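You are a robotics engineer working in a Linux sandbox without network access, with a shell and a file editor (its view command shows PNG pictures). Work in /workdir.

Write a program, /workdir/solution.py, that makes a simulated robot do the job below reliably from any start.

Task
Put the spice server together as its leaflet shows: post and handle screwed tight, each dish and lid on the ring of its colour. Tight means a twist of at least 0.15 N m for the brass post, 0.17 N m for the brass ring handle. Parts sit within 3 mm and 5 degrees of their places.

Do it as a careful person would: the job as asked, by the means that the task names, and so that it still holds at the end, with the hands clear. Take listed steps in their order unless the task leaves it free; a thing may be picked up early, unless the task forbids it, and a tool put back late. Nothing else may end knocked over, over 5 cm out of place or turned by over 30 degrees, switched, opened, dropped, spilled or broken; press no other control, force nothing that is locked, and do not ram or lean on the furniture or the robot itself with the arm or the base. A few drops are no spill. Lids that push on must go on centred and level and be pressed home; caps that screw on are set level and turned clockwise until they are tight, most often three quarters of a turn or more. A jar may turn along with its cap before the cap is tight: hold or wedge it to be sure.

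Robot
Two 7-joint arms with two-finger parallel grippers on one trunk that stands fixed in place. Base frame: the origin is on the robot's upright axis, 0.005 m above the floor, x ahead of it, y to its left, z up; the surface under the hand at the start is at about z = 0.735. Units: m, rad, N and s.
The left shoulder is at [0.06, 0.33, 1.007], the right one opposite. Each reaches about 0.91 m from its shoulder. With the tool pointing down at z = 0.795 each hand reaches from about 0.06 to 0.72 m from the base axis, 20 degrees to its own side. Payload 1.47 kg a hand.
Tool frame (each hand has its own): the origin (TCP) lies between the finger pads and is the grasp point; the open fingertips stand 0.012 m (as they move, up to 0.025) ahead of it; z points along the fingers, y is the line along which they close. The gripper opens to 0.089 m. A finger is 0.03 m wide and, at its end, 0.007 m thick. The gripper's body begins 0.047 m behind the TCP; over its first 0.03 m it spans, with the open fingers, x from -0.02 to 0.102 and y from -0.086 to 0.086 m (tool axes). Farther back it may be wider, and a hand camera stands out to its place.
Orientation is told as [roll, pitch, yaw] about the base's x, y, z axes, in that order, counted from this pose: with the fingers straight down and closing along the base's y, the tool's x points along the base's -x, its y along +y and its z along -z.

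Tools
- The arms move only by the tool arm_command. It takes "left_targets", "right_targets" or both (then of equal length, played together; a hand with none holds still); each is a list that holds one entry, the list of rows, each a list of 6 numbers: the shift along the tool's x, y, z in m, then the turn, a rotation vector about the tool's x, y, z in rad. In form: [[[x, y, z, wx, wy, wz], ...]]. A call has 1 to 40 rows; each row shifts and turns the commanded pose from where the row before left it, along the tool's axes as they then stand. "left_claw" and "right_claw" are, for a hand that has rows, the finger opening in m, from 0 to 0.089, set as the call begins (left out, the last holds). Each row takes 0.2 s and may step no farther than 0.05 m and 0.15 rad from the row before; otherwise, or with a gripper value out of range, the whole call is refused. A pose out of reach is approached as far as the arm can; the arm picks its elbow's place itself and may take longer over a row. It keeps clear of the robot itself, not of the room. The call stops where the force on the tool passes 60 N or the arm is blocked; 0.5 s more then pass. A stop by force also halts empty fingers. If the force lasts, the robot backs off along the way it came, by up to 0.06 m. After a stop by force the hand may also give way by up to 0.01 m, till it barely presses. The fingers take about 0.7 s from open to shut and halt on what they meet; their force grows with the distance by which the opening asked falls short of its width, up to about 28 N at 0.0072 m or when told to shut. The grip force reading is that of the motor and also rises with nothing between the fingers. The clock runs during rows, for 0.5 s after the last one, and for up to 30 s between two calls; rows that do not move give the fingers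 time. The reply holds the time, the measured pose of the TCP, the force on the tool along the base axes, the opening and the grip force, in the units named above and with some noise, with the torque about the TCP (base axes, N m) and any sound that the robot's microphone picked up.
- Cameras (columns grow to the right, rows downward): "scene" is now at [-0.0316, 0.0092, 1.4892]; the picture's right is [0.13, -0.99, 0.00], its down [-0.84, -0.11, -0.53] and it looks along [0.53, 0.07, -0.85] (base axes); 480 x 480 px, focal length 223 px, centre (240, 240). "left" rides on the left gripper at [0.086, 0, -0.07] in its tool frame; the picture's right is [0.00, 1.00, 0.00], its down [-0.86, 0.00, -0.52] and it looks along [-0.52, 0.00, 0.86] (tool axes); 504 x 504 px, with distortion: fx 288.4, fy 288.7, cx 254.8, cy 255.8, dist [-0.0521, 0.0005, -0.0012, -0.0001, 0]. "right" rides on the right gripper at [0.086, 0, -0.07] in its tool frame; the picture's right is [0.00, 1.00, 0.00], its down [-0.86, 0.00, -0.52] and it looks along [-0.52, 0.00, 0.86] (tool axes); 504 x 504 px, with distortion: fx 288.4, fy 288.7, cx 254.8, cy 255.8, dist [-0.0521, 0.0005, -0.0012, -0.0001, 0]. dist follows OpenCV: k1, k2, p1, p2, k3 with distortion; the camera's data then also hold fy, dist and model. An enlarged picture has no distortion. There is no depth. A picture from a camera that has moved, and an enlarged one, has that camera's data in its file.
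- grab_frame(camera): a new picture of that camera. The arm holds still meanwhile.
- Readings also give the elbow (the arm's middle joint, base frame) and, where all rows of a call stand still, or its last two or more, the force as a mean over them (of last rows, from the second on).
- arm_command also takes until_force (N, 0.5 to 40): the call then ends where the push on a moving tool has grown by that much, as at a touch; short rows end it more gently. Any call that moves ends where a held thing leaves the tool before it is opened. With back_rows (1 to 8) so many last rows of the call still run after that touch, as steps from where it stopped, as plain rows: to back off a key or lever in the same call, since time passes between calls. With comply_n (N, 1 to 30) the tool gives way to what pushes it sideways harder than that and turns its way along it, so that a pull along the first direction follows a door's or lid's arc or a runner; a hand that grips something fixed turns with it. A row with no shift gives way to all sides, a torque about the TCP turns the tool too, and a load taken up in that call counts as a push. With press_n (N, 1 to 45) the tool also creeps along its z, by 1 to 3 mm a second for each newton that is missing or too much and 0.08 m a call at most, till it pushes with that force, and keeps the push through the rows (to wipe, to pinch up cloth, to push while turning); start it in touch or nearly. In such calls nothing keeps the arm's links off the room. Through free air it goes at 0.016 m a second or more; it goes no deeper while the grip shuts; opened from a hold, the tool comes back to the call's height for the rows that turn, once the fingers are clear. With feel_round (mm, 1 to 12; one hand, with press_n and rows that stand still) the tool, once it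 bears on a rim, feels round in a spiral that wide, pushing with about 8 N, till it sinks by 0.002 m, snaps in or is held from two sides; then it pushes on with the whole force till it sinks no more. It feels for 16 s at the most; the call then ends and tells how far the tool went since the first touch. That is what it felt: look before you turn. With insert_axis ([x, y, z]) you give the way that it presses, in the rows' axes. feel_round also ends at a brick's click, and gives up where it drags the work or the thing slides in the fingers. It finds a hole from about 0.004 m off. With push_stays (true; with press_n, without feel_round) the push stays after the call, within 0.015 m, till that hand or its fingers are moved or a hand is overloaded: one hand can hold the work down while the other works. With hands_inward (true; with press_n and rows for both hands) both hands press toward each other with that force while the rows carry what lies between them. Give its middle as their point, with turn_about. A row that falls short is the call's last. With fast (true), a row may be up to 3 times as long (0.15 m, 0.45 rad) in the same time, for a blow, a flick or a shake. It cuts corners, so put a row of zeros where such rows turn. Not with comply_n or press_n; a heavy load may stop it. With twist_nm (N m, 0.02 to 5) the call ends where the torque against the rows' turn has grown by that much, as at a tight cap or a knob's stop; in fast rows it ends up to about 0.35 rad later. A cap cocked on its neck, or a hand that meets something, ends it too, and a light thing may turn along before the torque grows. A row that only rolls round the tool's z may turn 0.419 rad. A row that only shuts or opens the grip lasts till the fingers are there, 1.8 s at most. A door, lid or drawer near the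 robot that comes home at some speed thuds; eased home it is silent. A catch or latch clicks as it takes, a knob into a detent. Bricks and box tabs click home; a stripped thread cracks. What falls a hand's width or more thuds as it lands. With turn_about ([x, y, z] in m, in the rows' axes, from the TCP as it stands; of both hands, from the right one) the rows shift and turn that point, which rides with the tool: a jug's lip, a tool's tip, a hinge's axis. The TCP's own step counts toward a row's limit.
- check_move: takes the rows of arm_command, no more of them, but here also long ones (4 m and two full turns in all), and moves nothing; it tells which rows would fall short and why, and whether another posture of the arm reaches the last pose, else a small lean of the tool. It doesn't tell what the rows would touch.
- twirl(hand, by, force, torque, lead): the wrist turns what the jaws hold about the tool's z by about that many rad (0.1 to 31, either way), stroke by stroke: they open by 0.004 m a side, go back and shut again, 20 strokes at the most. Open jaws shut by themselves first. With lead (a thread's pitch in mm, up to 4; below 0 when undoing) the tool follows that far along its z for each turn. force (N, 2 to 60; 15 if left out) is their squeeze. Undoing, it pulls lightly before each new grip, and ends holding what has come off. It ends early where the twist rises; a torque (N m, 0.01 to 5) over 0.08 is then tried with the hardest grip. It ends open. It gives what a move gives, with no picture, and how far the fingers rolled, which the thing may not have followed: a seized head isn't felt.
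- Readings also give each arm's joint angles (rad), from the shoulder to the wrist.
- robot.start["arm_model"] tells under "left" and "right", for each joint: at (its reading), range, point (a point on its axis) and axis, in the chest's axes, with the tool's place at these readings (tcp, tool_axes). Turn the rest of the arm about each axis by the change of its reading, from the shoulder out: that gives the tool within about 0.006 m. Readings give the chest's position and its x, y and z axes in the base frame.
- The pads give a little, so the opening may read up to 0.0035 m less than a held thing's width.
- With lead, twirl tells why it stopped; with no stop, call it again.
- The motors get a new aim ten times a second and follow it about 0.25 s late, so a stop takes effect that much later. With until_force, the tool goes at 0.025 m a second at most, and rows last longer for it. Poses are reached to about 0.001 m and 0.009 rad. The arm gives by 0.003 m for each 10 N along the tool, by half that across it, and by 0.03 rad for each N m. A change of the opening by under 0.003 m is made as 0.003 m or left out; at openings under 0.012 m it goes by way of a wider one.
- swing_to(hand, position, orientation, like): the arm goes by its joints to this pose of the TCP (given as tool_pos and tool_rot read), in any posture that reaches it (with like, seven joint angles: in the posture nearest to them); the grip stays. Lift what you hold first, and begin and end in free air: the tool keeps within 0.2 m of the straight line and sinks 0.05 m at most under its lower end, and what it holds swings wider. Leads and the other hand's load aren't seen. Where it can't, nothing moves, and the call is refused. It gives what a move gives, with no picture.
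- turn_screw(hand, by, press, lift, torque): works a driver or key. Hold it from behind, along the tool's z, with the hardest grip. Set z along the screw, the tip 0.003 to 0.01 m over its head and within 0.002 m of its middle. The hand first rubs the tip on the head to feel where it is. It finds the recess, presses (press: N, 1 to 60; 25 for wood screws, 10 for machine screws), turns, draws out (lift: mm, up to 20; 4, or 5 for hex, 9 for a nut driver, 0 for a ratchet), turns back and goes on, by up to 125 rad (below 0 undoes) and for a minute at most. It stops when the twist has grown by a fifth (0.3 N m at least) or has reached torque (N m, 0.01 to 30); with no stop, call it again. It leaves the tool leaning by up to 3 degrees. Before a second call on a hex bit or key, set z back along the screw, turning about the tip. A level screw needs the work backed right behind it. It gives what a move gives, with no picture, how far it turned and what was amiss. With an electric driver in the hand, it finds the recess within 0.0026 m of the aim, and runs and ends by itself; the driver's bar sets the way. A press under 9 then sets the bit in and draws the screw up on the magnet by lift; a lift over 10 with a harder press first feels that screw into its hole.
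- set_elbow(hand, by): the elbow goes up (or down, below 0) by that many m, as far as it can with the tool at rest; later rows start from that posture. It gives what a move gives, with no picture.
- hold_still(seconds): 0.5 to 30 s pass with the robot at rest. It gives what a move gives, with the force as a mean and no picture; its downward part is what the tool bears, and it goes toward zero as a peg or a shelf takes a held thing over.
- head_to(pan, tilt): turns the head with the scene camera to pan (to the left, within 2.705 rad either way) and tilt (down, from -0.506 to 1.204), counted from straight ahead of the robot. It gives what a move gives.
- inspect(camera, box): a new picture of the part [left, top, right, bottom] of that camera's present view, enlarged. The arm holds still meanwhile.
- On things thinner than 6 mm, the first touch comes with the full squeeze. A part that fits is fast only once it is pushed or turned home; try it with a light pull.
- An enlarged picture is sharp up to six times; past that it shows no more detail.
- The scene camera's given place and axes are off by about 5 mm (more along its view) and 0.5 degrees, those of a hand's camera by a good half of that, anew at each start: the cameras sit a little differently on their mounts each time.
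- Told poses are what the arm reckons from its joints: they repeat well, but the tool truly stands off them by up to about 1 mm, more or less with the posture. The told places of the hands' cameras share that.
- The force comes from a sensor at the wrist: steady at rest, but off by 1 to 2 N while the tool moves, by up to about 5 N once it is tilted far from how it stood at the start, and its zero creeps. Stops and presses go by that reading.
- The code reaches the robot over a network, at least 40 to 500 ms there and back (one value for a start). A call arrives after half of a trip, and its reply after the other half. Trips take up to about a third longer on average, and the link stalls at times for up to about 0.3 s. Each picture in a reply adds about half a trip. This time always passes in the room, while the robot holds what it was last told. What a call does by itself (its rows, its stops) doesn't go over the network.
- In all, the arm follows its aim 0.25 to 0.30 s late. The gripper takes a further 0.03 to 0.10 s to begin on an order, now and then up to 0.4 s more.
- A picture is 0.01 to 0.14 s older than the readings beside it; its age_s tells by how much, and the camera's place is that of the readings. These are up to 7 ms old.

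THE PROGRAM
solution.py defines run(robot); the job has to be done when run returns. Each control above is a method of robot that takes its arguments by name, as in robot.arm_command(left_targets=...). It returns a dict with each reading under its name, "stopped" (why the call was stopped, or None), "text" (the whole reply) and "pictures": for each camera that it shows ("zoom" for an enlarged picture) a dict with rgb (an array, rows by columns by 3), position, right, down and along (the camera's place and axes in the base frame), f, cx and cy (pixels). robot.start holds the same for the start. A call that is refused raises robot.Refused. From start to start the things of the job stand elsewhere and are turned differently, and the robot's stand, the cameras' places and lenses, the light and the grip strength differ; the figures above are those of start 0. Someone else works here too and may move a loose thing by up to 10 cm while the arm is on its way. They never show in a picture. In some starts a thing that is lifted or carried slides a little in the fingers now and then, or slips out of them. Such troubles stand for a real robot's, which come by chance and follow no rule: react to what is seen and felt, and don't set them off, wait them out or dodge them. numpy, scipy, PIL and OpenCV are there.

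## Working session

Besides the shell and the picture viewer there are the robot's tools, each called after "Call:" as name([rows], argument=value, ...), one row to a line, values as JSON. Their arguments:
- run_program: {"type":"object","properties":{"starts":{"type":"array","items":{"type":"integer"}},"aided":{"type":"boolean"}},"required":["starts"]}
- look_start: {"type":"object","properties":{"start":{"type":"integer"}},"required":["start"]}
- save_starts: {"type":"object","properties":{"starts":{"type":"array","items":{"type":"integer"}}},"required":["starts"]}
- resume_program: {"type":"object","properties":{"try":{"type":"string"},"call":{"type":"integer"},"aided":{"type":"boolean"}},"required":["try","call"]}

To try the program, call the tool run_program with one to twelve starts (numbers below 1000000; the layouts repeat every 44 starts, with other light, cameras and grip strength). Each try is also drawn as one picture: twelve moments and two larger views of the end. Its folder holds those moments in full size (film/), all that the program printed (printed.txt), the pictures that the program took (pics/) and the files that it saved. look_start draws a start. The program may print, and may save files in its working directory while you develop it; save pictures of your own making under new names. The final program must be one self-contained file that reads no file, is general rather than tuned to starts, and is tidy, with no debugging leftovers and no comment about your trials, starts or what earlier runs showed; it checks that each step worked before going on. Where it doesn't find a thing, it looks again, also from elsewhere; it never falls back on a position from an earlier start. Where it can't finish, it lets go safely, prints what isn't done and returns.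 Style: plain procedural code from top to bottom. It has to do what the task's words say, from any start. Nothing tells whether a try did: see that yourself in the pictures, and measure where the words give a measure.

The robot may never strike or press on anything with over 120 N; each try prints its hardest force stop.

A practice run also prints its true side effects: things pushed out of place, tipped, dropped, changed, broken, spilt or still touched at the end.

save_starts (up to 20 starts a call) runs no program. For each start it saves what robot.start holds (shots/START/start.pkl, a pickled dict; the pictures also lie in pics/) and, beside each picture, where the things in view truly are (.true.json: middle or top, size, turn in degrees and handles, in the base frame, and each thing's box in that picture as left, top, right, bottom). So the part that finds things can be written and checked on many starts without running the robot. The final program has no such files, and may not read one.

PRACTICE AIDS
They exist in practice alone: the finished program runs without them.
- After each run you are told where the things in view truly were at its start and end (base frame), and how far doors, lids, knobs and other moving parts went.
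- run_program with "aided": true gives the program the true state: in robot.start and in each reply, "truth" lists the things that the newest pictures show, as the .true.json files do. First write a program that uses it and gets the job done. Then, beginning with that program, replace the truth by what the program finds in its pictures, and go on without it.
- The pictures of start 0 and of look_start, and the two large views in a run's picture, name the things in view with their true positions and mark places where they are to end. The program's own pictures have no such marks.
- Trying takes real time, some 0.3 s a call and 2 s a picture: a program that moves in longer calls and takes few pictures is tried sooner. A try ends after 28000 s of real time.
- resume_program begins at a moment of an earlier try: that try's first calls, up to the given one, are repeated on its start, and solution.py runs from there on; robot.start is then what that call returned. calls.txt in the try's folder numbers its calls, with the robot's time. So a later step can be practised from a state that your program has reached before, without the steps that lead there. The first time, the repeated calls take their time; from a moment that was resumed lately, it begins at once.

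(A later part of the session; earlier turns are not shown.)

```bash
cd /workdir && cat src/g_find.py src/h_search.py src/i_look.py
```

```text
# ---------------------------------------------------------------- finding the stand, the board and the leaflet

def table_grid(height, cell):
    """Points that cover the table at a height."""
    return np.stack(np.meshgrid(np.arange(0.15, 0.95, cell), np.arange(-0.5, 0.65, cell), [height],
                                indexing='ij'), -1)[:, :, 0]


def seen_at(views, images, points):
    """The mean of what the views' images show at points in the room."""
    total, count = 0, 0
    for view, image in zip(views, images):
        pixels, depth = project(view, points)
        free = pixels_at(view['range'], pixels) > depth
        total, count = total + (pixels_at(image, pixels).T * free.T).T, count + free
    return (total.T / np.maximum(count, 1).T).T


def guess_stand(views):
    """Where a cedar disc with a ring of each colour shows best."""
    cell = 0.004
    grid = table_grid(world['level'] + 0.022, cell)
    shown = {paint: seen_at(views, [paint_match(view['hsv'], paint) for view in views], grid)
             for paint in COLOURS + ('cedar',)}
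    wood = ndimage.gaussian_filter(shown['cedar'], 0.045 / cell)
    rings = {colour: ndimage.gaussian_filter(shown[colour], 0.012 / cell) for colour in COLOURS}
    yaws = np.arange(60) * np.pi / 30
    scores = np.array([(wood + 0.1) * np.prod([
        0.1 + ndimage.shift(rings[colour], -(spin(UP, yaw) @ place)[:2] * world['mm'] / cell, order=0)
        for colour, place in RING_PLACES.items()], 0) for yaw in yaws])
    k, i, j = np.unravel_index(np.argmax(scores), scores.shape)
    return dict(kind='stand', p=grid[i, j] - 0.022 * UP, R=spin(UP, yaws[k]))


def best_span(places, votes, cell):
    """The stretch round zero that collects the most votes."""
    edges = np.arange(-0.5, 0.5, cell)
    total = np.cumsum(np.histogram(places, len(edges), (-0.5 - cell, 0.5 - cell), weights=votes)[0])
    return edges[np.argmin(np.where(edges < 0, total, np.inf))], edges[np.argmax(np.where(edges > 0, total, -np.inf))]


def measure_board(views):
    """The rectangle that has the colour of the surface round the stand."""
    cell, centre = 0.002, parts['stand']['p']
    samples = centre + 0.125 * np.array([heading(a) for a in np.linspace(1.6, 4.7, 60)])
    alike = []
    for view in views:
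        lab = cv2.GaussianBlur(view['lab'], (0, 0), 1)
        grey = np.median(pixels_at(lab, project(view, samples)[0]), 0)
        alike.append(np.where(length((lab - grey) / [0.35 * grey[0], 7, 7]) < 1, 1.0, -1.0))
        for part in parts.values():
            cv2.fillConvexPoly(alike[-1], cv2.convexHull(project(view, outside_of(part))[0].astype(np.int32)), 0)
    grid = table_grid(world['level'], cell).reshape(-1, 3)
    grid = grid[(length(grid - centre) > 0.12) & (length(grid - centre) < 0.46)]
    votes = seen_at(views, alike, grid)
    most = -np.inf
    for yaw in np.radians(np.arange(-25, 25, 0.5)):
        x, y, _ = ((grid - centre) @ spin(UP, yaw)).T
        near, far = best_span(x, votes * (abs(y) < 0.18), cell)
        right, left = best_span(y, votes * (x > near) * (x < far), cell)
        near, far = best_span(x, votes * (y > right) * (y < left), cell)
        total = votes[(x > near) & (x < far) & (y > right) & (y < left)].sum()
        if total > most:
            most, R = total, spin(UP, yaw)
            world['board'] = dict(p=centre + R @ [(near + far) / 2, (right + left) / 2, 0], R=R,
                                  half=np.array([far - near, left - right]) / 2 + 0.001)


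def measure_leaflet(views):
    """The leaning plane behind the board on which the cameras agree about what they see."""
    board = world['board']
    patch = lattice(np.linspace(-0.14, 0.14, 57), np.linspace(0.01, 0.13, 25), [0], 0)[:, :3]
    lights = [cv2.GaussianBlur(view['lab'][..., 0], (0, 0), 1.2) for view in views]
    most = -np.inf
    for yaw in bearing(board['R'][:, 0]) + np.radians(np.arange(-14, 15, 1.5)):
        R = leaning(yaw + np.pi, np.radians(70))
        feet = board['p'] + np.outer(np.arange(0.16, 0.36, 0.002), board['R'][:, 0])
        shown = np.array([seen_at([view], [light], feet[:, None] + patch @ R.T) for view, light in zip(views, lights)])
        agreement = length(unit(shown - shown.mean(-1, keepdims=True)).sum(0))
        if agreement.max() > most:
            most = agreement.max()
            world['leaflet'] = dict(p=feet[np.argmax(agreement)], R=R)


# ---------------------------------------------------------------- finding the loose parts

# kind: height in mm of its thickest place, and the tilts in degrees at which it can come to rest
RESTS = {'post': (83, (90, 83, 97, 0)), 'handle': (12, (104, 88, 118, 0)),
         'dish': (22, (0, 25, 64, 95, 180)), 'lid': (18, (0, 20, 115))}
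SURE = 0.48    # a part that looks this much like itself needs no further search


def new_part(name, p, R):
    colour, _, kind = name.rpartition(' ')
    return dict(kind=kind, colour=colour, p=p, R=R)


def others_of(name, part, within=0.12):
    """The known parts that are near enough to hide some of this one."""
    return [other for key, other in parts.items() if key != name and distance_to(other, middle_of(part)) < within]


def by_eye(views):
    """The views, grouped by where they were taken from."""
    groups = {}
    for view in views:
        groups.setdefault(next((key for key in groups if length(view['told'] - key) < 0.01), tuple(view['told'])),
                          []).append(view)
    return list(groups.values())


def border(view, point):
    """How far a point lies inside a view, in m."""
    pixel, depth = project(view, point)
    return min(*pixel, *(view['range'].shape[::-1] - pixel)) * depth / view['f']


def best_views(views, point):
    """From each eye, the view that holds a point best."""
    best = [max(group, key=lambda view: (min(round(border(view, point), 2), 0.05), view['f'])) for group in by_eye(views)]
    return [view for view in best if border(view, point) > 0.01]


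def unlike_table(view):
    """How much each pixel differs from the table top's colour, from 0 to 1."""
    board = world['board']
    beside = lattice(np.linspace(-1, 0.6, 20), [-1.5, -1.35, -1.2, 1.2, 1.35, 1.5], [0], 0)[:, :3]
    beside = board['p'] + beside * [*board['half'], 0] @ board['R'].T
    samples = pixels_at(view['hsv'], project(view, beside)[0])[in_sight(view, beside, ())]
    if len(samples) < 15:
        return 1.0
    hue, saturation, _ = np.median(samples, 0)
    return np.clip(np.hypot((view['hsv'][..., 0] - hue) / 4, (view['hsv'][..., 1] - saturation) / 0.1) - 1, 0, 1)


def paint_spots(views, paint):
    """Places on the table where several views show a paint, the clearest first."""
    grid = np.stack([table_grid(world['level'] + rise, 0.004) for rise in np.arange(-0.004, 0.07, 0.008)], 2)
    shown = 0.3 + np.mean([seen_at(group, [paint_match(view['hsv'], paint) * unlike_table(view) - 0.3 for view in group],
                                   grid) for group in by_eye(views)], 0)
    shown = ndimage.gaussian_filter(shown ** 3, (2, 2, 0.7), mode='nearest')
    peaks = (shown == ndimage.maximum_filter(shown, (11, 11, 11))) & (shown > 0.05)
    spots = grid[peaks]
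    outside = np.max(on_board(spots), 0)
    merit = (shown / (0.1 + ndimage.uniform_filter(shown, (30, 30, 1))))[peaks] / (1 + (np.maximum(outside, 0) / 0.1) ** 2)
    merit *= np.where(distance_to(parts['stand'], spots) < 0.008, 0.3, 1)
    local = (spots - world['leaflet']['p']) @ world['leaflet']['R']
    open_table = ((local[:, 2] > 0.012) | (abs(local[:, 0]) > 0.25)) & (outside < 0.2)
    return list(spots[open_table][np.argsort(-merit[open_table])])


def likeness(part, views, shifts):
    """For each shift of a part, how well its outline divides its paint from other colours."""
    total = np.zeros(len(shifts))
    for view in views:
        edges, count = edges_in_view(part, view, 4.5)
        edges = {key: value[edges['outer']] for key, value in edges.items()}
        moved = project(view, middle_of(part) + shifts)[0] - project(view, middle_of(part))[0]
        step = 0.002 * edges['normal'] * edges['density'][:, None]
        inner, outer = ((edges['pixel'] + side * step)[:, None] + moved for side in (-1, 1))
        contrast = length(pixels_at(view['lab'], inner) - pixels_at(view['lab'], outer))
        inside, outside = (paints_match(view, part, pixels, edges['paint']) for pixels in (inner, outer))
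        total += np.sum(np.minimum(contrast / 15, 1) * inside * (1 - 0.6 * outside), 0) / count
    return total / max(len(views), 1)


def guesses(name, views, spot, tilt):
    """The likeliest poses of a part that rests at a tilt with its thickest place near a spot."""
    on_stand = length((spot - parts['stand']['p'])[:2]) < 0.125
    rises = np.arange(0, 0.05, 0.005) if on_stand else np.linspace(-BOARD_THICKNESS, 0, 3)
    shifts = lattice(*[np.linspace(-0.021, 0.021, 15)] * 2, rises, 0)[:, :3]
    found = []
    count = 1 if tilt in (0, 180) else {'post': 48, 'handle': 24}.get(name, 12)
    for toward in np.arange(count) * 2 * np.pi / count:
        part = new_part(name, np.zeros(3), leaning(toward, np.radians(tilt)))
        part['p'] = spot - to_world(part, RESTS[part['kind']][0] * UP)
        part['p'][2] += world['level'] - outside_of(part)[:, 2].min()
        scores = likeness(part, views, shifts)
        found.append(dict(part, p=part['p'] + shifts[np.argmax(scores)], score=scores.max()))
    return [part for part in sorted(found, key=lambda part: -part['score'])[:2] if part['score'] > 0.25]


def outside_of(part):
    return carried(part_balls(part['kind']), part['p'], part['R'])[:, :3]


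def could_rest(part):
    """Whether a part lies on something, without being sunk into it."""
    points = outside_of(part)
    height = points[:, 2].min() - world['level']
    gap = min(distance_to(other, points).min() for other in parts.values())
    return height > -BOARD_THICKNESS - 0.006 and gap > -0.004 and (height < 0.006 or gap < 0.006)


def sureness(part, views):
    """How much a fitted part looks like itself, from 0 to 1."""
    return np.sqrt(part['score'] * likeness(part, views, np.zeros((1, 3)))[0]) * part['coat'] * min(1, part['seen'] / 1.5)


def look_closer(robot, name, part, views):
    """Fits a part again in enlarged pictures, which join the views."""
    middle = middle_of(part)
    if all(length(view.get('close_on', 0) - middle) > 0.02 for view in views):
        views += [dict(picture(robot, camera, middle, 0.08), close_on=middle) for camera in CAMERAS]
    near = best_views(views, middle)
    found = fit_nearby(part, near, 0.005, others_of(name, part))
    print('    closer', name, np.round(middle_of(found) * 1e3), round(np.degrees(tilt_of(found))), *np.round([part['sure'], sureness(found, near), found['score'], found['match'], found['coat'], found['seen']], 2), could_rest(found), near[-1]['id'])
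    return dict(found, sure=sureness(found, near) * could_rest(found))


def search(robot, name, views, spots):
    """The best fit of a part at any of the spots that no other loose part takes up."""
    best = dict(sure=0.0)
    free = [spot for spot in spots if all(distance_to(parts[key], spot) > 0.01 for key in parts if key != 'stand')]
    for tilt, spot in product(RESTS[name.split()[-1]][1], free[:10]):
        near = best_views(views, spot)
        for guess in guesses(name, near, spot, tilt):
            found = fit(guess, near, 0.006, others_of(name, guess), tilt == 0)
            found['sure'] = sureness(found, near) * could_rest(found)
            if found['sure'] > 0.4 * SURE:
                best = max(best, look_closer(robot, name, found, views), key=lambda part: part['sure'])
        if best['sure'] > SURE:
            break
    return best


def find_parts(robot, names, views):
    """Fits each of these parts where it was, and searches the table for those that are not there."""
    for name in [name for name in names if name in parts]:
        part = parts[name]
        near = best_views(views, middle_of(part))
        parts[name] = found = fit_nearby(part, near, 0.005, others_of(name, part))
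        found['sure'] = max(sureness(found, near), SURE * in_place(name) * looks_right(found))
        if found['sure'] < 0.7 * SURE or length(found['p'] - part['p']) > 0.005:
            del parts[name]
    spots = {}
    for name in sorted(set(names) - set(parts), key=lambda name: (' ' not in name, name)):
        paints = ['paprika', 'yellow'] if name == 'yellow dish' else name.split()[:-1] or ['brass']
        spots.update({paint: paint_spots(views, paint) for paint in paints if paint not in spots})
        found = search(robot, name, views, spots[paints[0]][:3 * len(paints) - 3] + spots[paints[-1]])
        if found['sure'] > 0.6 * SURE:
            parts[name] = found


# ---------------------------------------------------------------- looking

def locate_stand(views, reach, calibrate=False):
    """Fits the stand where it was, else where it shows best; what is built on it goes along."""
    riders = [parts[name] for name in mounted]
    found = dict(score=0.0)
    if 'stand' in parts:
        found = fit(parts['stand'], views, reach, riders, True, calibrate)
    if found['score'] < 0.5:
        move_stand(guess_stand(views))
        found = fit(parts['stand'], views, 0.015, [parts[name] for name in mounted], True, calibrate)
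    if found['score'] < 0.35:
        raise Trouble('the stand is not to be seen')
    move_stand(found)
    if calibrate:
        world['level'] = found['p'][2]


def move_stand(stand):
    for name in mounted:
        turn = stand['R'] @ parts['stand']['R'].T
        parts[name].update(p=stand['p'] + turn @ (parts[name]['p'] - parts['stand']['p']), R=turn @ parts[name]['R'])
    parts['stand'] = stand


def close_views(robot, hand):
    """Pictures of the stand from two directions, each also with the hand rolled half round."""
    views, before = [], np.zeros(3)
    target = middle_of(parts['stand'])
    for distance in (0.23, 0.13):
        q, R, cost = viewpoints(hand, target, distance)
        rolled = q.copy()
        rolled[:, 6] -= np.pi * np.sign(q[:, 6])
        order = np.argsort(cost + 3 * R[:, :, 2] @ before + 0.5 * abs(abs(q[:, 6]) - np.pi / 2))
        for k in order:
            if abs(rolled[k, 6]) < 2.7 and leg_clearance(hand, q[k], rolled[k]).min() > 0.025:
                for posture in sorted((q[k], rolled[k]), key=lambda posture: abs(posture - joints_of(hand))[6]):
                    travel(robot, hand, posture)
                    settle(robot)
                    views.append(picture(robot, hand, target, 0.135))
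                before = R[k, :, 2]
                break
    return views


def get_bearings(robot):
    """Finds the stand, and measures on it the set's size and how the cameras sit on their mounts."""
    park_both(robot)
    settle(robot)
    wide = [picture(robot, camera, TABLE_MIDDLE + [0.07, 0, 0], 0.4) for camera in CAMERAS]
    locate_stand(wide, 0.015, calibrate=True)
    measure_board(wide)
    measure_leaflet(wide)
    views = list(wide)
    for hand in HANDS:
        views += close_views(robot, hand)
        park(robot, hand)
    locate_stand(views, 0.012, calibrate=True)
    measure_board(wide)
    measure_leaflet(wide)
    world['calibrated'] = True


def stand_views(robot):
    return [picture(robot, camera, middle_of(parts['stand']) + 0.04 * UP, 0.15) for camera in CAMERAS]


def near_views(robot, halves):
    """Pictures of the table from nearer by and from other sides."""
    views = []
    world['surveyed'] = False
    for hand, half in zip(HANDS, halves):
        for shift in (-0.1, 0.12) * (hand not in held):
            target = half + shift * world['board']['R'][:, 0]
            q, _, cost = viewpoints(hand, target, 0.24)
            if len(q):
                travel(robot, hand, q[np.argmin(cost + chance.random(len(q)))])
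                settle(robot)
                views.append(picture(robot, hand, target, 0.3))
        park(robot, hand)
    return views


def survey(robot, doubted=None):
    """Draws both arms back and finds every part anew; one that is missing or doubted is looked for from nearer by."""
    park_both(robot)
    settle(robot)
    board = world['board']
    halves = [board['p'] + board['R'] @ [0.02, side * 0.17, 0] for side in (1, -1)]
    views = [picture(robot, camera, half, 0.28) for camera in CAMERAS for half in halves]
    locate_stand(views, 0.006)
    if mounted:
        views += stand_views(robot)
    fixed = tight + [base_of(name) for name in ORDER if name in parts and base_of(name) in mounted
                     and length(parts[name]['p'] - seat_of(name)[0]) < 0.02]
    names = [name for name in ORDER if name not in fixed + names_held()]
    find_parts(robot, names, views)
    if doubted in names and not in_place(doubted):
        parts.pop(doubted, None)
    if any(name not in parts or parts[name]['sure'] < 0.7 * SURE for name in names):
        find_parts(robot, names, views + near_views(robot, halves))
    measure_board(views[:2 * len(CAMERAS)])
    world['surveyed'] = True
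    mounted[:] = [name for name in ORDER if name in fixed or in_place(name)]


def seat_of(name):
    """Where a part's foot belongs, and how far above that it first meets its seat."""
    colour, _, kind = name.rpartition(' ')
    seat, entry = SEATS[kind]
    return to_world(parts['stand'], RING_PLACES.get(colour, 0) + seat * UP), (entry - seat) * world['mm']


def base_of(name):
    """The part that this one goes on."""
    return 'post' if name == 'handle' else name.replace('lid', 'dish') if 'lid' in name else 'stand'


def in_place(name):
    """Whether a part sits in its seat; one with a thread may still stand high."""
    if name not in parts:
        return False
    seat, entry = seat_of(name)
    off = parts[name]['p'] - seat
    highest = entry - 0.001 if name in THREADS else 0.002
    return length(off[:2]) < 0.0027 and -0.003 < off[2] < highest and tilt_of(parts[name]) < np.radians(4)


def refit(name, part, views, reach, standing=False, hiding=()):
    found = fit_nearby(part, views, reach, others_of(name, part) + list(hiding), standing)
    print('    refit', name, *np.round([found[k] for k in ('score', 'match', 'coat', 'seen')], 2), np.round(1e3 * (found['p'] - part['p']), 1), round(np.degrees(length(vector_of(found['R'] @ part['R'].T))), 1), views[-1]['id'])
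    if not looks_right(found):
        raise Trouble(f'the {name} is not where it was')
    return found
```

```bash
cd /workdir && cat src/j_plan.py src/k_carry.py
```

```text
# ---------------------------------------------------------------- planning grips

# where a part can be gripped: height and width there in mm, and a cost
WAISTS = {'post': ((49, 10.8, 0), (83, 25.6, 0), (30, 10.8, 1)), 'handle': ((30.8, 38.2, 0), (5.3, 24, 1)),
          'dish': ((26.5, 58.2, 0),), 'lid': ((48.2, 17.6, 0),)}
# where it can touch the pads: mm from their middle line and from their tips
PAD_SPOTS = ((0, 12), (0, 8), (6, 8), (-6, 8), (0, 5.2), (9, 5.5), (-9, 5.5), (0, 4), (10.5, 4), (-10.5, 4),
             (11.7, 3.3), (-11.7, 3.3))
HOVER = 0.06    # the hand comes straight down, and goes straight up, by this much


def tool_for(grip, p, R):
    """The tool poses that put a gripped part at poses p, R."""
    axes = R @ np.swapaxes(grip['R'], -1, -2)
    return p - (axes @ grip['p'][..., None])[..., 0], axes


def part_in(hand):
    """The part in a hand, where it is now."""
    p, R = pose_of(hand)
    return new_part(held[hand]['name'], p + R @ held[hand]['p'], R @ held[hand]['R'])


def note_grip(hand, part):
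    p, R = pose_of(hand)
    held[hand].update(p=(part['p'] - p) @ R, R=R.T @ part['R'])


def floor_gap(hand, grip, p, R):
    """The gap from the hand to the table and the surroundings, with the fingers open or shut."""
    balls = np.vstack([hand_balls(grip['open']), hand_balls(grip['shut'])])
    balls[:, 3] *= 1.15
    return clearance(hand, carried(balls, p, R), skip=list(parts))


def room_for(hand, grip, p, R):
    """The gap that the open hand keeps on its way down to tool poses; zero where it can't go."""
    gap = np.where(floor_gap(hand, grip, p, R) > 0, 0.1, 0)
    for width, rise in [(grip['shut'] + 0.003, 0)] + [(grip['open'], rise) for rise in np.linspace(0, HOVER, 5)]:
        k = np.flatnonzero(gap > 0.002)
        balls = carried(hand_balls(width), p[k] + rise * UP, R[k])
        own = ((balls[..., :3] - p[k, None]) @ R[k] - grip['p'][k, None]) @ grip['R'][k] / world['mm']
        clear = hand in held or (shape_distance(grip['kind'], own) * world['mm'] - balls[..., 3]).min(1) > 0.0008
        gap[k] = np.minimum(gap[k], clearance(hand, balls, skip=[grip['name']], floor=False)) * clear
    return gap * (gap > 0.002)


def rate(hand, grip, p, R):
    """For tool poses at a part: the postures that hover over them, and what each costs."""
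    gap = room_for(hand, grip, p, R) * (R[:, 2, 2] < 0.1)
    k = np.flatnonzero(gap)
    q, cost = np.zeros((len(p), 7)), np.full(len(p), np.inf)
    if len(k):
        q[k], strain = postures(hand, p[k] + HOVER * UP, R[k])
        low, miss = inverse(hand, q[k], p[k], R[k], 8)
        fine = (miss < 3e-4) & (low[:, 3] > LEAST_BEND) & (clearance(hand, arm_balls(hand, low)) > 0.012)
        cost[k] = np.where(fine, strain + 2 * np.maximum(0, 1 - gap[k] / 0.016) ** 2, np.inf)
    return q, cost + 6 * np.maximum(0, R[:, 2, 2] + 0.3)


def some_of(grip, k):
    return dict(grip, p=grip['p'][k], R=grip['R'][k])


def grips_on(hand, name, height, width, play):
    """For each slant of the hand to a part's axis, the best grip on the part as it lies: grips, postures, costs."""
    part = parts[name]
    kind = part['kind']
    sides = np.radians([90, -90] if kind == 'handle' and height > 15 else np.arange(0, 360, 15))
    side, slant = (a.ravel() for a in np.meshgrid(sides, np.radians(np.arange(-104, 105, 13))))
    axes = np.swapaxes(spin(UP, side) @ spin([0, 1, 0], slant) @ FINGERS_DOWN, 1, 2)
    upward = axes @ part['R'][2]
    k = np.flatnonzero((upward[:, 2] < -0.55) & (abs(upward[:, 1]) < (0.62 if kind in THREADS else 0.36)))
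    spots = np.array([(x, 0, 1000 * fingertip(width * world['mm']) - depth) for x, depth in PAD_SPOTS]) / 1000
    bites = np.array([min(15 - abs(x), depth) for x, depth in PAD_SPOTS])
    feet = spots - height * world['mm'] * axes[k, None, :, 2]
    grips = dict(name=name, kind=kind, height=height, shut=width * world['mm'], open=width * world['mm'] + play,
                 loose=max(waist[1] for waist in WAISTS[kind]) * world['mm'] + play,
                 p=feet.reshape(-1, 3), R=np.repeat(axes[k], len(spots), 0))
    room = room_for(hand, grips, *tool_for(grips, part['p'], part['R'])).reshape(len(k), len(spots))
    spot = np.argmax((room > 0) * (np.minimum(room, 0.008) * 500 + bites), 1)
    grips = some_of(grips, np.arange(len(k)) * len(spots) + spot)
    q, cost = rate(hand, grips, *tool_for(grips, part['p'], part['R']))
    end_on = abs(np.sum(unit(spots[spot] - CAMERA_PLACE) * grips['R'][:, :, 2], 1)) > 0.9
    cost += (1.2 * (1 + upward[k, 2]) + 4 * upward[k, 1] ** 2 + 0.25 * slant[k] ** 2 + 1.5 * end_on
             + 5 * np.maximum(0, 1 - bites[spot] / 8) ** 2)
    best = [min(np.flatnonzero(slant[k] == a), key=lambda i: cost[i]) for a in np.unique(slant[k])]
    best = [i for i in best if np.isfinite(cost[i])]
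    return some_of(grips, best), q[best], cost[best]


def plan_placing(hand, grip, R, goals):
    """The best way to set down a gripped part that now has axes R. A goal is a point, a tilt and a cost."""
    poses, closing = [], unit(R @ grip['R'][1] * [1, 1, 0])
    R = shortest_turn(R @ grip['R'][1], closing) @ R
    for point, tilt, price in goals:
        rested = min((spin(closing, side * tilt) @ shortest_turn(R[:, 2], UP) @ R for side in (1, -1)),
                     key=lambda axes: axes[2] @ grip['R'][2])
        for turn in spin(UP, np.arange(24) * np.pi / 12):
            part = new_part(grip['name'], np.zeros(3), turn @ rested)
            poses.append((point - [*middle_of(part)[:2], outside_of(part)[:, 2].min()], part['R'], price))
    places, axes, prices = map(np.array, zip(*poses))
    grips = dict(grip, open=grip['loose'], p=np.tile(grip['p'], (len(poses), 1)), R=np.tile(grip['R'], (len(poses), 1, 1)))
    q, cost = rate(hand, grips, *tool_for(grips, places, axes))
    return q, cost + prices, places, axes


def plan_transfer(name, goals, variety):
    """The hand, grip and hover posture that take a part to one of the goals most easily, if any does."""
    best, least = None, np.inf
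    sunk = world['level'] - outside_of(parts[name])[:, 2].min()
    parts[name]['p'] += np.clip(sunk - BOARD_THICKNESS * (sunk > 0.006), 0, 0.002) * UP
    for play, (height, width, price), hand in product((0.014, 0.005), WAISTS[parts[name]['kind']], HANDS):
        price += 2 * (play < 0.01)
        if price >= least:
            continue
        grips, hovers, costs = grips_on(hand, name, height, width, play)
        costs = costs + price + variety * chance.random(len(costs))
        for k in np.argsort(costs):
            if costs[k] < least:
                q, cost, _, _ = plan_placing(hand, some_of(grips, k), parts[name]['R'], goals)
                total = costs[k] + (cost + 0.04 * abs(q - hovers[k]).sum(1)).min()
                if total < least:
                    best, least = (hand, some_of(grips, k), hovers[k]), total
    print('  plan', name, best and best[0], round(least, 2), best and np.round(np.degrees(np.arctan2(best[1]['R'][0, 2], -best[1]['R'][2, 2]))), best and (round(best[1]['shut'] * 1e3), round(best[1]['open'] * 1e3)))
    return best


def board_goals(name):
    """Ways to lay a part down on the most open place of the board that both hands reach."""
    points = table_grid(world['level'], 0.01).reshape(-1, 3)
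    room = np.min([distance_to(part, points + 0.01 * UP) for key, part in parts.items() if key != name], 0)
    room = np.minimum(room, -1.3 * np.max(on_board(points), 0))
    point = points[np.argmax(np.minimum(room, 0.085) - 0.1 * length(points[:, :2] - [0.42, 0.04]))]
    tilts = {'post': [91], 'handle': [104], 'dish': [0, 64, 20], 'lid': [0, 115, 25]}[name.split()[-1]]
    return [(point + 0.003 * UP, np.radians(tilt), 3 * k) for k, tilt in enumerate(tilts)]


# ---------------------------------------------------------------- picking up and setting down

def close_up(robot, hand, part):
    return picture(robot, hand, middle_of(part), 0.075 if part['kind'] == 'post' else 0.05)


def rise(robot, hand, height):
    move_freely(robot, hand, pose_of(hand)[0] + height * UP, step=0.008)


def lower(robot, hand, p, step=0.002):
    """Goes to a place until the tool meets something; tells how far above that place it ended."""
    move(robot, hand, p, step=step, until_force=4)
    return pose_of(hand)[0][2] - p[2]


def check_hold(hand, grip):
    if not -0.005 < width_of(hand) - grip['shut'] < 0.003:
        print('    width', width_of(hand), grip['shut'], now['text'][-200:])
        raise Trouble(f"the {grip['name']} is not in the fingers as it should be")


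def pick_up(robot, hand, grip, hover):
    name = grip['name']
    park(robot, other_hand(hand))
    set_fingers(robot, hand, grip['open'])
    travel(robot, hand, hover)
    views = []
    for height in (0.025, 0.016):
        settle(robot)
        views.append(close_up(robot, hand, parts[name]))
        parts[name] = refit(name, parts[name], views[-1:], 0.008)
        parts[name] = refit(name, parts[name], views, 0.002)
        p, R = tool_for(grip, parts[name]['p'], parts[name]['R'])
        if floor_gap(hand, grip, p, R) < -0.0025 or clearance(hand, carried(hand_balls(grip['open']), p, R), [name], False) < 0:
            raise Trouble(f'there is no room for this grip on the {name}')
        move_freely(robot, hand, np.append(p[:2], pose_of(hand)[0][2]), R)
        if lower(robot, hand, p + height * UP, 0.005) > 0.004:
            raise Trouble(f'the hand met something over the {name}')
    # on a part that lies low, the fingers go on until they feel the table, to get the deepest bite
    lies_low = to_world(parts[name], grip['height'] * UP)[2] - outside_of(parts[name])[:, 2].min() < 0.0095
    if lower(robot, hand, p - 0.003 * lies_low * UP, 0.0012) > 0.003 + 0.003 * lies_low:
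        raise Trouble(f'the hand met something beside the {name}')
    print('   down', lies_low, np.round((pose_of(hand)[0] - p) * 1e3, 1), bool(now['stopped']), np.round(now[hand + '_contact_force'], 1), round(1e3 * (carried(hand_balls(grip['open']), *pose_of(hand))[:, 2].min() - world['level']), 1))
    if now['stopped'] or lies_low:
        rise(robot, hand, 0.0002 + max(0, fingertip(grip['shut']) - fingertip(grip['open'])) * -R[2, 2])
    set_fingers(robot, hand, 0)
    check_hold(hand, grip)
    held[hand] = dict(grip)
    note_grip(hand, parts.pop(name))
    rise(robot, hand, HOVER)
    sight_load(robot, hand, 0.008)


def sight_load(robot, hand, reach):
    """Measures how the part sits in the fingers."""
    settle(robot)
    check_hold(hand, held[hand])
    part = part_in(hand)
    note_grip(hand, refit(held[hand]['name'], part, [close_up(robot, hand, part)], reach))


def tied(views, part):
    """The views, each shifted to agree with a part that was fitted in it."""
    return [dict(view, told=view['told'] - slip, slack=0.00015) if share > 0.2 else view
            for view, slip, share in zip(views, part['slips'], part['shares'])]


def sight_seat(robot, hand):
    """Measures the held part against its seat, with all cameras; tells the seat's place."""
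    settle(robot)
    check_hold(hand, held[hand])
    name, part = held[hand]['name'], part_in(hand)
    views = [picture(robot, camera, part['p'], 0.07 if camera == hand else 0.13) for camera in CAMERAS]
    move_stand(refit('stand', parts['stand'], views, 0.005, True, [part]))
    views, seat, base = tied(views, parts['stand']), seat_of(name)[0], base_of(name)
    if base != 'stand':
        parts[base] = refit(base, dict(parts[base], p=seat_of(base)[0], R=np.eye(3)), views, 0.003, True, [part])
        views, seat = tied(views, parts[base]), seat + parts[base]['p'] - seat_of(base)[0]
    note_grip(hand, refit(name, part, views, 0.006))
    return seat


def hover_over(robot, hand, goals, variety):
    """Carries the held part over the easiest of its goals, and tells the part's pose there."""
    q, cost, places, axes = plan_placing(hand, held[hand], part_in(hand)['R'], goals)
    cost = cost + 0.04 * abs(q - joints_of(hand)).sum(1) + variety * chance.random(len(q))
    if not np.isfinite(cost.min()):
        raise Trouble(f"the {held[hand]['name']} can't be set down from this grip")
    k = np.argmin(cost)
    travel(robot, hand, q[k])
    return places[k], axes[k]


def release(robot, hand):
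    part, grip = part_in(hand), held.pop(hand)
    parts[grip['name']] = part
    set_fingers(robot, hand, max(grip['loose'], width_of(hand) + 0.005))
    rise(robot, hand, HOVER)


def put_on_board(robot, hand, variety=0):
    p, R = hover_over(robot, hand, board_goals(held[hand]['name']), variety)
    lower(robot, hand, tool_for(held[hand], p, R)[0] - 0.007 * UP)
    release(robot, hand)


def line_up(robot, hand, height):
    """Holds the part upright over its seat, by eye; tells the seat's place."""
    for _ in range(5):
        seat, part = sight_seat(robot, hand), part_in(hand)
        off = part['p'] - seat - height * UP
        p, R = tool_for(held[hand], seat + height * UP, shortest_turn(part['R'][:, 2], UP) @ part['R'])
        print('   line up', np.round(off * 1e3, 1), round(np.degrees(tilt_of(part)), 1))
        if off[2] > 0.004:
            move_freely(robot, hand, p + off[2] * UP, R, 0.006)
            lower(robot, hand, p, 0.005)
            continue
        move_freely(robot, hand, p, R, 0.003)
        if length(off[:2]) < 0.0012 and tilt_of(part) < 0.025:
            return seat
    raise Trouble(f"the {held[hand]['name']} does not stay over its seat")


def put_in_seat(robot, hand, variety):
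    """Sets a threaded part on its stud with a light push, any other in its seat without one."""
    name = held[hand]['name']
    seat, entry = seat_of(name)
    hover_over(robot, hand, [(seat, 0, 0)], variety)
    deep_enough = entry - 0.002 if name in THREADS else 0.0025
    for attempt in range(4):
        seat = line_up(robot, hand, entry + 0.005)
        aim = seat + 0.0007 * UP + min(attempt + variety, 2) * 0.0005 * heading(chance.uniform(0, 2 * np.pi))
        move_freely(robot, hand, pose_of(hand)[0] + aim + (entry + 0.002) * UP - part_in(hand)['p'], step=0.002)
        lower(robot, hand, pose_of(hand)[0] + aim - part_in(hand)['p'], 0.0012)
        print('   lowered', np.round((part_in(hand)['p'] - seat) * 1e3, 1), bool(now['stopped']))
        seat = sight_seat(robot, hand)
        height = part_in(hand)['p'][2] - seat[2]
        print('   seated', np.round((part_in(hand)['p'] - seat) * 1e3, 1), round(np.degrees(tilt_of(part_in(hand))), 1))
        if height < deep_enough and tilt_of(part_in(hand)) < 0.07:
            release(robot, hand)
            mounted.append(name)
            return
        rise(robot, hand, entry + 0.006 - height)
    raise Trouble(f'the {name} does not go into its seat')


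def mount(robot, name, variety):
    """Brings a part to its seat. Where no one grip serves for that, it or a neighbour goes to the open board."""
    if name not in parts:
        raise Trouble(f'the {name} is not to be seen')
    plan = plan_transfer(name, [(seat_of(name)[0], 0, 0)], variety)
    if plan:
        pick_up(robot, *plan)
        put_in_seat(robot, plan[0], variety)
        return
    gaps = {key: distance_to(parts[key], outside_of(parts[name])).min() for key in undone() if key in parts}
    for mover in [name] + sorted((key for key in gaps if key != name and gaps[key] < 0.05), key=gaps.get):
        plan = plan_transfer(mover, board_goals(mover), variety)
        if plan:
            pick_up(robot, *plan)
            put_on_board(robot, plan[0], variety)
            return
    raise Trouble(f'there is no room to grip the {name}')
```

```bash
cd /workdir && cat src/l_screw.py src/m_run.py dev/logpics.py; cat dev/x_short.py; cat dev/lg.sh; cat dev/stats.py
```

```text
# ---------------------------------------------------------------- screwing

QUARTER = np.pi / 2
TURNING_GRIPS = {'post': (83, 25.6), 'handle': (33, 38.2)}    # height and greatest width in mm


def turning_pose(name, start, angle):
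    """The tool's pose, with the fingers round a screwed part, at an angle clockwise from its start axes."""
    height, width = TURNING_GRIPS[name]
    R = spin(-UP, angle) @ start
    return parts[name]['p'] + height * world['mm'] * UP - (fingertip(width * world['mm']) - 0.010) * R[..., 2], R


def plan_strokes(name):
    """The hand, its axes, the angles and the hover postures for a stroke round a part.

    Where its reach is short the hand leans, and makes short strokes.
    """
    balls = hand_balls(TURNING_GRIPS[name][1] * world['mm'] + 0.014)
    best, least = None, np.inf
    for lean, hand in product((0, 0.15, 0.3, 0.45, 0.6, 0.8), HANDS):
        away = heading(bearing(parts[name]['p'] - arms[hand]['point'][0]))
        rolls = (0, np.pi) if lean else np.arange(24) * np.pi / 12
        p, R = turning_pose(name, np.array([aimed(np.sin(lean) * away - np.cos(lean) * UP, roll) for roll in rolls]), 0)
        middles, strain = postures(hand, p + 0.045 * UP, R)
        k = np.argmin(strain + abs(middles[:, 6]))
        angles = np.linspace(-1, 1, 41) * (1.1 if lean else 2.45)
        p, R = turning_pose(name, R[k], angles)
        high, miss = inverse(hand, middles[k] + np.outer(angles, np.eye(7)[6]) * roll_sense(hand), p + 0.045 * UP, R)
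        cost = strain[k] + 3 * max(0, 1.25 - high[:, 3].min()) + 2 * lean + 5 * (lean > 0)
        if (cost < least and miss.max() < 3e-4 and high[:, 3].min() > LEAST_BEND
                and clearance(hand, carried(balls, p, R), ['post', name]).min() > 0.012
                and clearance(hand, arm_balls(hand, high)).min() > 0.02):
            best, least = (hand, R[0], angles - angles[0], high), cost
    if best is None:
        raise Trouble(f'the {name} is too far away to be turned')
    return best


def pin_stand(robot, hand, strokes):
    """Presses the shut fingers onto the stand's rim, clear of the other arm's strokes; tells whether there was room."""
    other = other_hand(hand)
    swept = np.hstack([carried(hand_balls(0.055), *forward(other, strokes)[:2]), arm_balls(other, strokes)]).reshape(-1, 4)
    swept = swept[swept[:, 3] > 0] - [0, 0, 0.045, 0]
    poses = [(heading(toward), aimed(-np.sin(tilt) * heading(toward + askew) - np.cos(tilt) * UP, roll))
             for toward, askew, tilt, roll in product(np.arange(24) * np.pi / 12, (-0.5, 0, 0.5), (0.65, 0.8, 0.95),
                                                      (-QUARTER, QUARTER))]
    outward, R = map(np.array, zip(*poses))
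    p = parts['stand']['p'] + (85 * outward + 25 * UP) * world['mm'] - fingertip(0) * R[:, :, 2]
    q, strain = postures(hand, p + 0.04 * UP, R)
    balls = np.hstack([carried(hand_balls(0), p, R), arm_balls(hand, q)])
    room = np.minimum(clearance(hand, balls, ['stand']), 0.5 * apart(balls, swept))
    cost = np.where(room > 0.011, strain - 100 * np.minimum(room, 0.022), np.inf)
    k = np.argmin(cost)
    print('  pin', hand, cost[k], room[k], np.round(R[k, :, 2], 2), np.round(outward[k], 2))
    if not np.isfinite(cost[k]):
        return False
    set_fingers(robot, hand, 0)
    travel(robot, hand, q[k])
    if not 0.001 < lower(robot, hand, p[k] - 0.007 * UP, 0.003) < 0.02:
        raise Trouble("the fingers did not meet the stand's rim")
    command(robot, hand, np.zeros((8, 6)), press_n=15, insert_axis=(-R[k, 2]).tolist(), push_stays=True)
    print('  pinned', np.round((pose_of(hand)[0] - p[k]) * 1e3, 1), now[hand + '_contact_force'], now['stopped'])
    return True


def turn(robot, hand, name, angle, pace, pitch=0.0, **options):
    """Turns the tool clockwise round a part's axis, following its thread; tells whether the twist stopped it."""
    p, R = pose_of(hand)
    count = int(np.clip(np.ceil(abs(angle) / pace), 1, 40))
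    step = angle / count
    arm = p - parts[name]['p']
    shift = spin(-UP, step) @ arm - arm - UP * pitch * step / (2 * np.pi)
    stop = command(robot, hand, [[*shift @ R, *(-step * UP) @ R]] * count, **options)
    print('     turn', round(angle, 2), options, stop, np.round(now[hand + '_wrist_torque'], 3), np.round(now[hand + '_contact_force'], 1), width_of(hand), np.round(pose_of(hand)[0] * 1e3, 1), joints_of(hand)[6], np.round(now[other_hand(hand) + '_contact_force'], 1))
    if stop and 'torque' not in stop:
        raise Trouble(f'a turn round the {name} ended early: {stop}')
    return bool(stop)


def angle_reached(hand, start, limit):
    """How far the tool has turned clockwise from its start axes, on a stroke of at most this angle."""
    turned = pose_of(hand)[1] @ start.T
    return (-bearing(turned[:, 0]) - limit / 2 + np.pi) % (2 * np.pi) - np.pi + limit / 2


def take_hold(robot, name, hand, start, angles, hovers):
    """Brings the open fingers round a part on its stud; tells the stroke's angle at which they stand."""
    set_fingers(robot, hand, TURNING_GRIPS[name][1] * world['mm'] + 0.014)
    angle = 0 if name == 'post' else (bearing(start[:, 1]) - bearing(parts[name]['R'][:, 0])) % QUARTER
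    travel(robot, hand, hovers[np.argmin(abs(angles - angle))])
    settle(robot)
    parts[name] = refit(name, parts[name], [close_up(robot, hand, parts[name])], 0.005)
    p, R = turning_pose(name, start, angle)
    move_freely(robot, hand, p + 0.042 * UP, R, 0.005)
    if lower(robot, hand, p, 0.004) > 0.003:
        raise Trouble(f'the hand met something over the {name}')
    return angle


def screw_tight(robot, name):
    """Turns a part stroke by stroke until it twice bears more than the twist asked for.

    The other hand keeps the stand from turning along; where it has no room, the last strokes press down.
    Where the pads slip round the post first, the rest of its twist reaches it through the handle.
    """
    park_both(robot)
    hand, start, angles, hovers = plan_strokes(name)
    press = {} if pin_stand(robot, other_hand(hand), hovers) else dict(press_n=14)
    angle = take_hold(robot, name, hand, start, angles, hovers)
    print('  strokes', hand, angles[-1], np.arccos(-start[2, 2]))
    pitch, twist = THREADS[name][0] * world['mm'], THREADS[name][1]
    opening, turned, snug, borne, slipped = width_of(hand), 0, False, 0, 0
    while borne < 2 and not (name == 'post' and slipped > 3):
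        if turned > 55:
            raise Trouble(f'the {name} does not get tight')
        if turned:
            back = (angle + 0.1) // QUARTER * QUARTER
            turn(robot, hand, name, -back, 0.145)
            angle -= back
            move_freely(robot, hand, *turning_pose(name, start, angle), 0.003)
        set_fingers(robot, hand, 0)
        if width_of(hand) < 0.002:
            raise Trouble(f'the {name} is not between the fingers')
        if snug:
            snug = turn(robot, hand, name, 0.7, 0.02, twist_nm=twist, **press)
            borne, slipped = (borne + 1, slipped) if snug else (0, slipped + (turned > 30))
        else:
            snug = turn(robot, hand, name, angles[-1] // QUARTER * QUARTER - angle, 0.14, pitch, twist_nm=0.08)
        gone = angle_reached(hand, start, angles[-1]) - angle
        angle, turned = angle + gone, turned + max(gone, 0.5)
        sink = min(pitch * gone / (2 * np.pi), parts[name]['p'][2] - seat_of(name)[0][2])
        parts[name].update(p=parts[name]['p'] - sink * UP, R=spin(-UP, gone) @ parts[name]['R'])
        print('    turned', round(turned, 2), round(gone, 3), np.round((parts[name]['p'] - seat_of(name)[0]) * 1e3, 1))
        set_fingers(robot, hand, opening)
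    rise(robot, hand, 0.045)
    if not press:
        rise(robot, other_hand(hand), 0.03)
    settle(robot)
    views = stand_views(robot)
    locate_stand(views, 0.01)
    parts[name] = refit(name, dict(parts[name], p=seat_of(name)[0]), tied(views, parts['stand']), 0.005)
    print('   screwed', np.round((parts[name]['p'] - seat_of(name)[0]) * 1e3, 1), round(turned, 1), slipped)
    if not in_place(name) or parts[name]['p'][2] - seat_of(name)[0][2] > 0.0018:
        raise Trouble(f'the {name} is not screwed home')
    tight.append(name)


# ---------------------------------------------------------------- the job

def draw_back(robot):
    """Frees the fingers of whatever they don't carry, and lifts the hands clear."""
    settle(robot)
    for hand in upper_first():
        if width_of(hand) < 0.002:
            held.pop(hand, None)
        if hand not in held and 0.002 < width_of(hand) < 0.08 and now[hand + '_grasp_force'] > 5:
            set_fingers(robot, hand, width_of(hand) + 0.008)
        if clearance(hand, carried(load_balls(hand), *pose_of(hand))) < 0.025:
            move(robot, hand, pose_of(hand)[0] + 0.05 * UP, step=0.008)


def undone():
    return [name for name in ORDER if name not in (tight if name in THREADS else mounted)]


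def next_part(attempts):
    """Of the parts in the leaflet's first unfinished step the one in hand, else the one that has been tried least."""
    kind = undone()[0].split()[-1]
    return min((name for name in undone() if name.endswith(kind)),
               key=lambda name: (name not in names_held(), attempts.count(name)))


def work_on(robot, name, variety):
    for hand in list(held):
        if held[hand]['name'] != name or held[hand].get('retried'):
            put_on_board(robot, hand, variety)
            return
        held[hand]['retried'] = True
        put_in_seat(robot, hand, variety)
    if name not in mounted:
        mount(robot, name, variety)
    if name in mounted and name in THREADS:
        screw_tight(robot, name)


def lay_down(robot, hand):
    """Lowers the held part onto the open board with the fingers down, whichever way up it then is."""
    point = board_goals(held[hand]['name'])[0][0]
    q, strain = postures(hand, np.tile(point + 0.16 * UP, (12, 1)), spin(UP, np.arange(12) * np.pi / 6) @ FINGERS_DOWN)
    travel(robot, hand, q[np.argmin(strain)])
    lower(robot, hand, point, 0.004)
    release(robot, hand)


def give_up(robot):
    """Puts what the hands hold on the board, and draws them back."""
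    for put_down in (put_on_board, lay_down):
        try:
            draw_back(robot)
            for hand in list(held):
                put_down(robot, hand)
            park_both(robot)
            break
        except Trouble as why:
            print(f'While letting go: {why}.')
    print('Not done:', ', '.join(undone()) or 'the last check')


def run(robot):
    now.update(robot.start)
    learn_arms(robot.start)
    world.update(level=TABLE_MIDDLE[2], mm=0.001, calibrated=False, surveyed=False)
    attempts, name = [], None
    while attempts.count(None) < MOST_ATTEMPTS:
        doubted, name = name if attempts.count(name) > 1 else None, None
        try:
            draw_back(robot)
            if not world['calibrated']:
                get_bearings(robot)
            survey(robot, doubted)
            print('survey', now['time_s'], *[f"{n[0]}{n.split()[-1][0]}:{float(p.get('sure', 0)):.2f}" for n, p in parts.items() if n not in mounted], *[f"{n[0]}{n.split()[-1][0]}:{np.round((parts[n]['p'] - seat_of(n)[0]) * 1e3, 1)}{np.degrees(tilt_of(parts[n])):.1f}" for n in ORDER if n in parts and length(parts[n]['p'] - seat_of(n)[0]) < .02])
            if not undone():
                print('The spice server is put together.')
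                return
            name = next_part(attempts)
            if attempts.count(name) == MOST_ATTEMPTS:
                break
            print(name, now['time_s'])
            work_on(robot, name, attempts.count(name))
        except Trouble as why:
            print(f'Looking again: {why}.')
        attempts.append(name)
    give_up(robot)


import pickle, copy, time as _time
LOG=[]; STATES=[]
_mv=make_view
def make_view(picture,camera,solids):
    LOG.append((dict(picture,rgb=cv2.imencode('.png',picture['rgb'])[1]),camera,None,None,copy.deepcopy((world,parts,mounts,held,mounted,tight,{k:v for k,v in now.items() if k not in('pictures','text')}))))
    v=_mv(picture,camera,solids); v['id']=len(LOG)-1; return v
_run=run
def run(robot):
    t=_time.time()
    try: _run(robot)
    finally:
        pickle.dump(LOG,open('log.pkl','wb')); print('real',round(_time.time()-t),'cpu',round(_time.process_time()),'pics',len(LOG))
import builtins as _b
_lines=[]
def print(*a):
    s=' '.join(map(str,a)); _lines.append(s); open('log.txt','a').write(s+'\n')
    if s.startswith(('Looking','Not done','The spice','While','real')): _b.print(s[:110])
_upd=None
class _Now(dict):
    def update(self,r):
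        if r.get('sound') or 'sound' in r.get('text','').lower() or 'heard' in r.get('text','').lower(): print('SOUND',r.get('time_s'),[l for l in r['text'].split('\n') if 'sound' in l.lower() or 'heard' in l.lower()])
        dict.update(self,r)
now=_Now()
def undone(): return [n for n in ORDER[:2] if n not in tight]
# lg.sh run from-pattern count
sed -n "/$2/,\$p" runs/$1*/log.txt | grep -v "${4:-closer}" | head -$3 | sed -e "s/stopped in row \([0-9]*\) ([a-z]* hand): /STOP\1 /; s/the commanded pose is now the measured one//; s/'twist_nm'/tw/; s/'press_n'/pr/; s/the torque against the turn//" | tr -s ' ' | cut -c1-170
import sys,re,glob
for d in sorted(glob.glob(f'/workdir/runs/{sys.argv[1]}*')):
    print('==',d.split('/')[-1]); L=open(d+'/log.txt').read().split('\n'); last=[l for l in L if l.startswith('survey')][-1:]
    for l in L:
        l=re.sub(r'\s+',' ',l).strip(); n=[float(x) for x in re.findall(r'-?\d+\.?\d*',l)]
        if l.startswith('refit'):
            if n[0]<.5 or n[1]<.62 or n[2]<.5 or max(map(abs,n[4:7]))>2.6 or n[7]>4: print('  ',l)
        elif l.startswith('seated'):
            if max(map(abs,n[:2]))>1.7 or n[3]>2.5: print('  ',l)
        elif l.startswith(('Looking','SOUND','ELSE','While','Not done','width','found')): print('  ',l[:150])
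        elif l.startswith('screwed'): print('  ',l)
    print('  ',re.sub(r'\s+',' ',*last) if last else '')
```

```bash
cd /workdir && ls runs | tail -20; cat dev/x_torque.py; grep -n "turn" runs/026_start240/log.txt | sed -e "s/stopped in row \([0-9]*\) ([a-z]* hand): /STOP\1 /; s/the commanded pose is now the measured one//; s/'twist_nm'/tw/; s/'press_n'/pr/; s/the torque against the turn//" | tr -s ' ' | cut -c1-170 | grep -v "turn -" | tail -42
```

```text
023_start1
023_start17
024_start220
024_start222
024_start225
024_start227
025_start225
025_start227
025_start232
025_start234
025_start238
025_start240
025_start245
025_start249
026_start223
026_start234
026_start240
026_start249
027_start240
028_start240
def _run(robot):
    now.update(robot.start); h='left'; out=[]
    idle=now[h+'_wrist_torque'][2]; j0=joints_of(h)[6]; w=width_of(h)
    def go(sign,tw,n=20):
        set_fingers(robot,h,0); a=joints_of(h)[6]
        s=command(robot,h,[[0,0,0,0,0,sign*.01]]*n,twist_nm=tw)
        out.append(f"{sign*tw}:{'STOP' if s else 'free'} {j0-a:.3f}->{j0-joints_of(h)[6]:.3f} t{now[h+'_wrist_torque'][2]-idle:.2f}")
        set_fingers(robot,h,w)
    for tw in (.1,.13,.16,.19,.22,.26,.32): 
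        go(-1,tw,12)
        if 'free' in out[-1]: break
    go(-1,1,40)
    for tw in (.05,.1,.15,.18,.21,.25,.3,.4,.5): go(1,tw,40)
    _b.print(*out,sep='\n')
34: turn 4.71 {tw: 0.08} None [-0.06 0.03 0. ] [2.6 1.2 0.2] 0.0269 [696.9 118.4 884.8] -1.946 [-3.1 -0.6 14.2]
35: turned 4.71 4.714 [1.9 0.2 5.4]
37: turn 4.71 {tw: 0.08} None [-0.01 0. 0.01] [0.1 2.4 0.4] 0.0269 [696.2 118.8 883.6] -1.936 [-2.8 -0.2 14.5]
38: turned 9.42 4.71 [1.9 0.2 4.5]
40: turn 4.71 {tw: 0.08} None [ 0.03 -0.26 0. ] [1.2 4.5 0.6] 0.0269 [696.8 118.8 883.6] -1.927 [-1.8 0.4 14.2]
41: turned 14.13 4.707 [1.9 0.2 3.5]
43: turn 4.72 {tw: 0.08} None [ 0.03 -0.33 -0.01] [1.5 3.4 0.3] 0.0269 [696.5 118.4 881.3] -1.934 [-2.2 -0.2 14.4]
44: turned 18.84 4.71 [1.9 0.2 2.5]
46: turn 4.72 {tw: 0.08} None [ 0.03 -0.28 0. ] [0.6 2.4 0.7] 0.0265 [696.9 119.2 880.8] -1.953 [-1.8 -0.2 14.8]
47: turned 23.57 4.723 [1.9 0.2 1.6]
49: turn 4.71 {tw: 0.08} None [-0.1 -0.01 0. ] [1.2 3.4 0.5] 0.0265 [697.2 119.2 880.4] -1.953 [-1.5 -0.2 14.2]
50: turned 28.28 4.712 [1.9 0.2 0.6]
52: turn 4.71 {tw: 0.08} STOP5 the torque grew by the amount asked; [ 0.03 -0.09 -0.1 ] [1. 1.3 0.5] 0.0265 [696.1 117.9 878.6] 2.032 [-2.5 -0.1 16. ]
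53: turned 28.78 0.481 [1.9 0.2 0.5]
55: turn 0.7 {tw: 0.22} STOP11 the torque grew by the amount asked; [ 0.07 -0.07 -0.06] [1.4 1.1 0.4] 0.0265 [696.3 117.6 880.6] 1.871 [-2.3 -0.3 15.6]
56: turned 29.28 0.168 [1.9 0.2 0.5]
58: turn 0.7 {tw: 0.22} STOP3 the torque grew by the amount asked; [ 0.01 -0.05 -0.05] [ 1.6 -0.1 0.4] 0.0265 [696.6 116.7 879.3] 1.866 [-2.1 0. 15.5]
59: turned 29.78 0.005 [1.9 0.2 0.5]
88: turn 3.8 {tw: 0.08} None [-0.01 -0.06 -0.01] [1.3 0.7 0.5] 0.0393 [698.5 119.5 934.1] -2.018 [-5.2 -2.1 15.3]
89: turned 3.8 3.8 [0.4 1.8 4.3]
91: turn 4.71 {tw: 0.08} None [ 0.02 -0.05 0.01] [-0.6 2.8 0.9] 0.0061 [699. 119.3 933.4] -2.026 [-3.8 -1.5 15. ]
92: turned 8.52 4.716 [0.4 1.8 3.5]
94: turn 4.71 {tw: 0.08} None [-0.04 -0.27 0.02] [2.6 1.5 0.8] 0.0393 [698.2 119.8 932.7] -2.023 [-3.3 -0.8 14.3]
95: turned 13.23 4.714 [0.4 1.8 2.8]
97: turn 4.71 {tw: 0.08} None [-0.03 0.01 0.01] [2.5 2.4 0.7] 0.0061 [697.7 119.9 930.9] -2.021 [-3.1 -0.5 14.1]
98: turned 17.95 4.715 [0.4 1.8 2. ]
100: turn 4.71 {tw: 0.08} None [-0.01 -0.12 0. ] [3.7 1.4 0.9] 0.0393 [698.4 121. 931.7] -2.023 [-3.1 -0.3 15.5]
101: turned 22.65 4.703 [0.4 1.8 1.2]
103: turn 4.71 {tw: 0.08} STOP26 the torque grew by the amount asked; [-0.14 -0.03 -0.12] [0.2 1.5 0.9] 0.0061 [697.5 121.7 930. ] -0.791 [-2.4 0.1 14.8]
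104: turned 26.07 3.416 [0.4 1.8 0.7]
106: turn 0.7 {tw: 0.25} STOP18 the torque grew by the amount asked; [-0.07 -0.09 0. ] [0.7 0.9 0.7] 0.0063 [698.3 119.8 930.1] 1.888 [-2.3 0.5 14.7]
107: turned 26.57 0.308 [0.4 1.8 0.6]
109: turn 0.7 {tw: 0.25} STOP3 the torque grew by the amount asked; [-0.06 -0.1 0.09] [0.9 0.5 1. ] 0.0063 [698.1 119.6 929.9] 1.887 [-2.2 0.6 14.4]
110: turned 27.07 0.002 [0.4 1.8 0.6]
```

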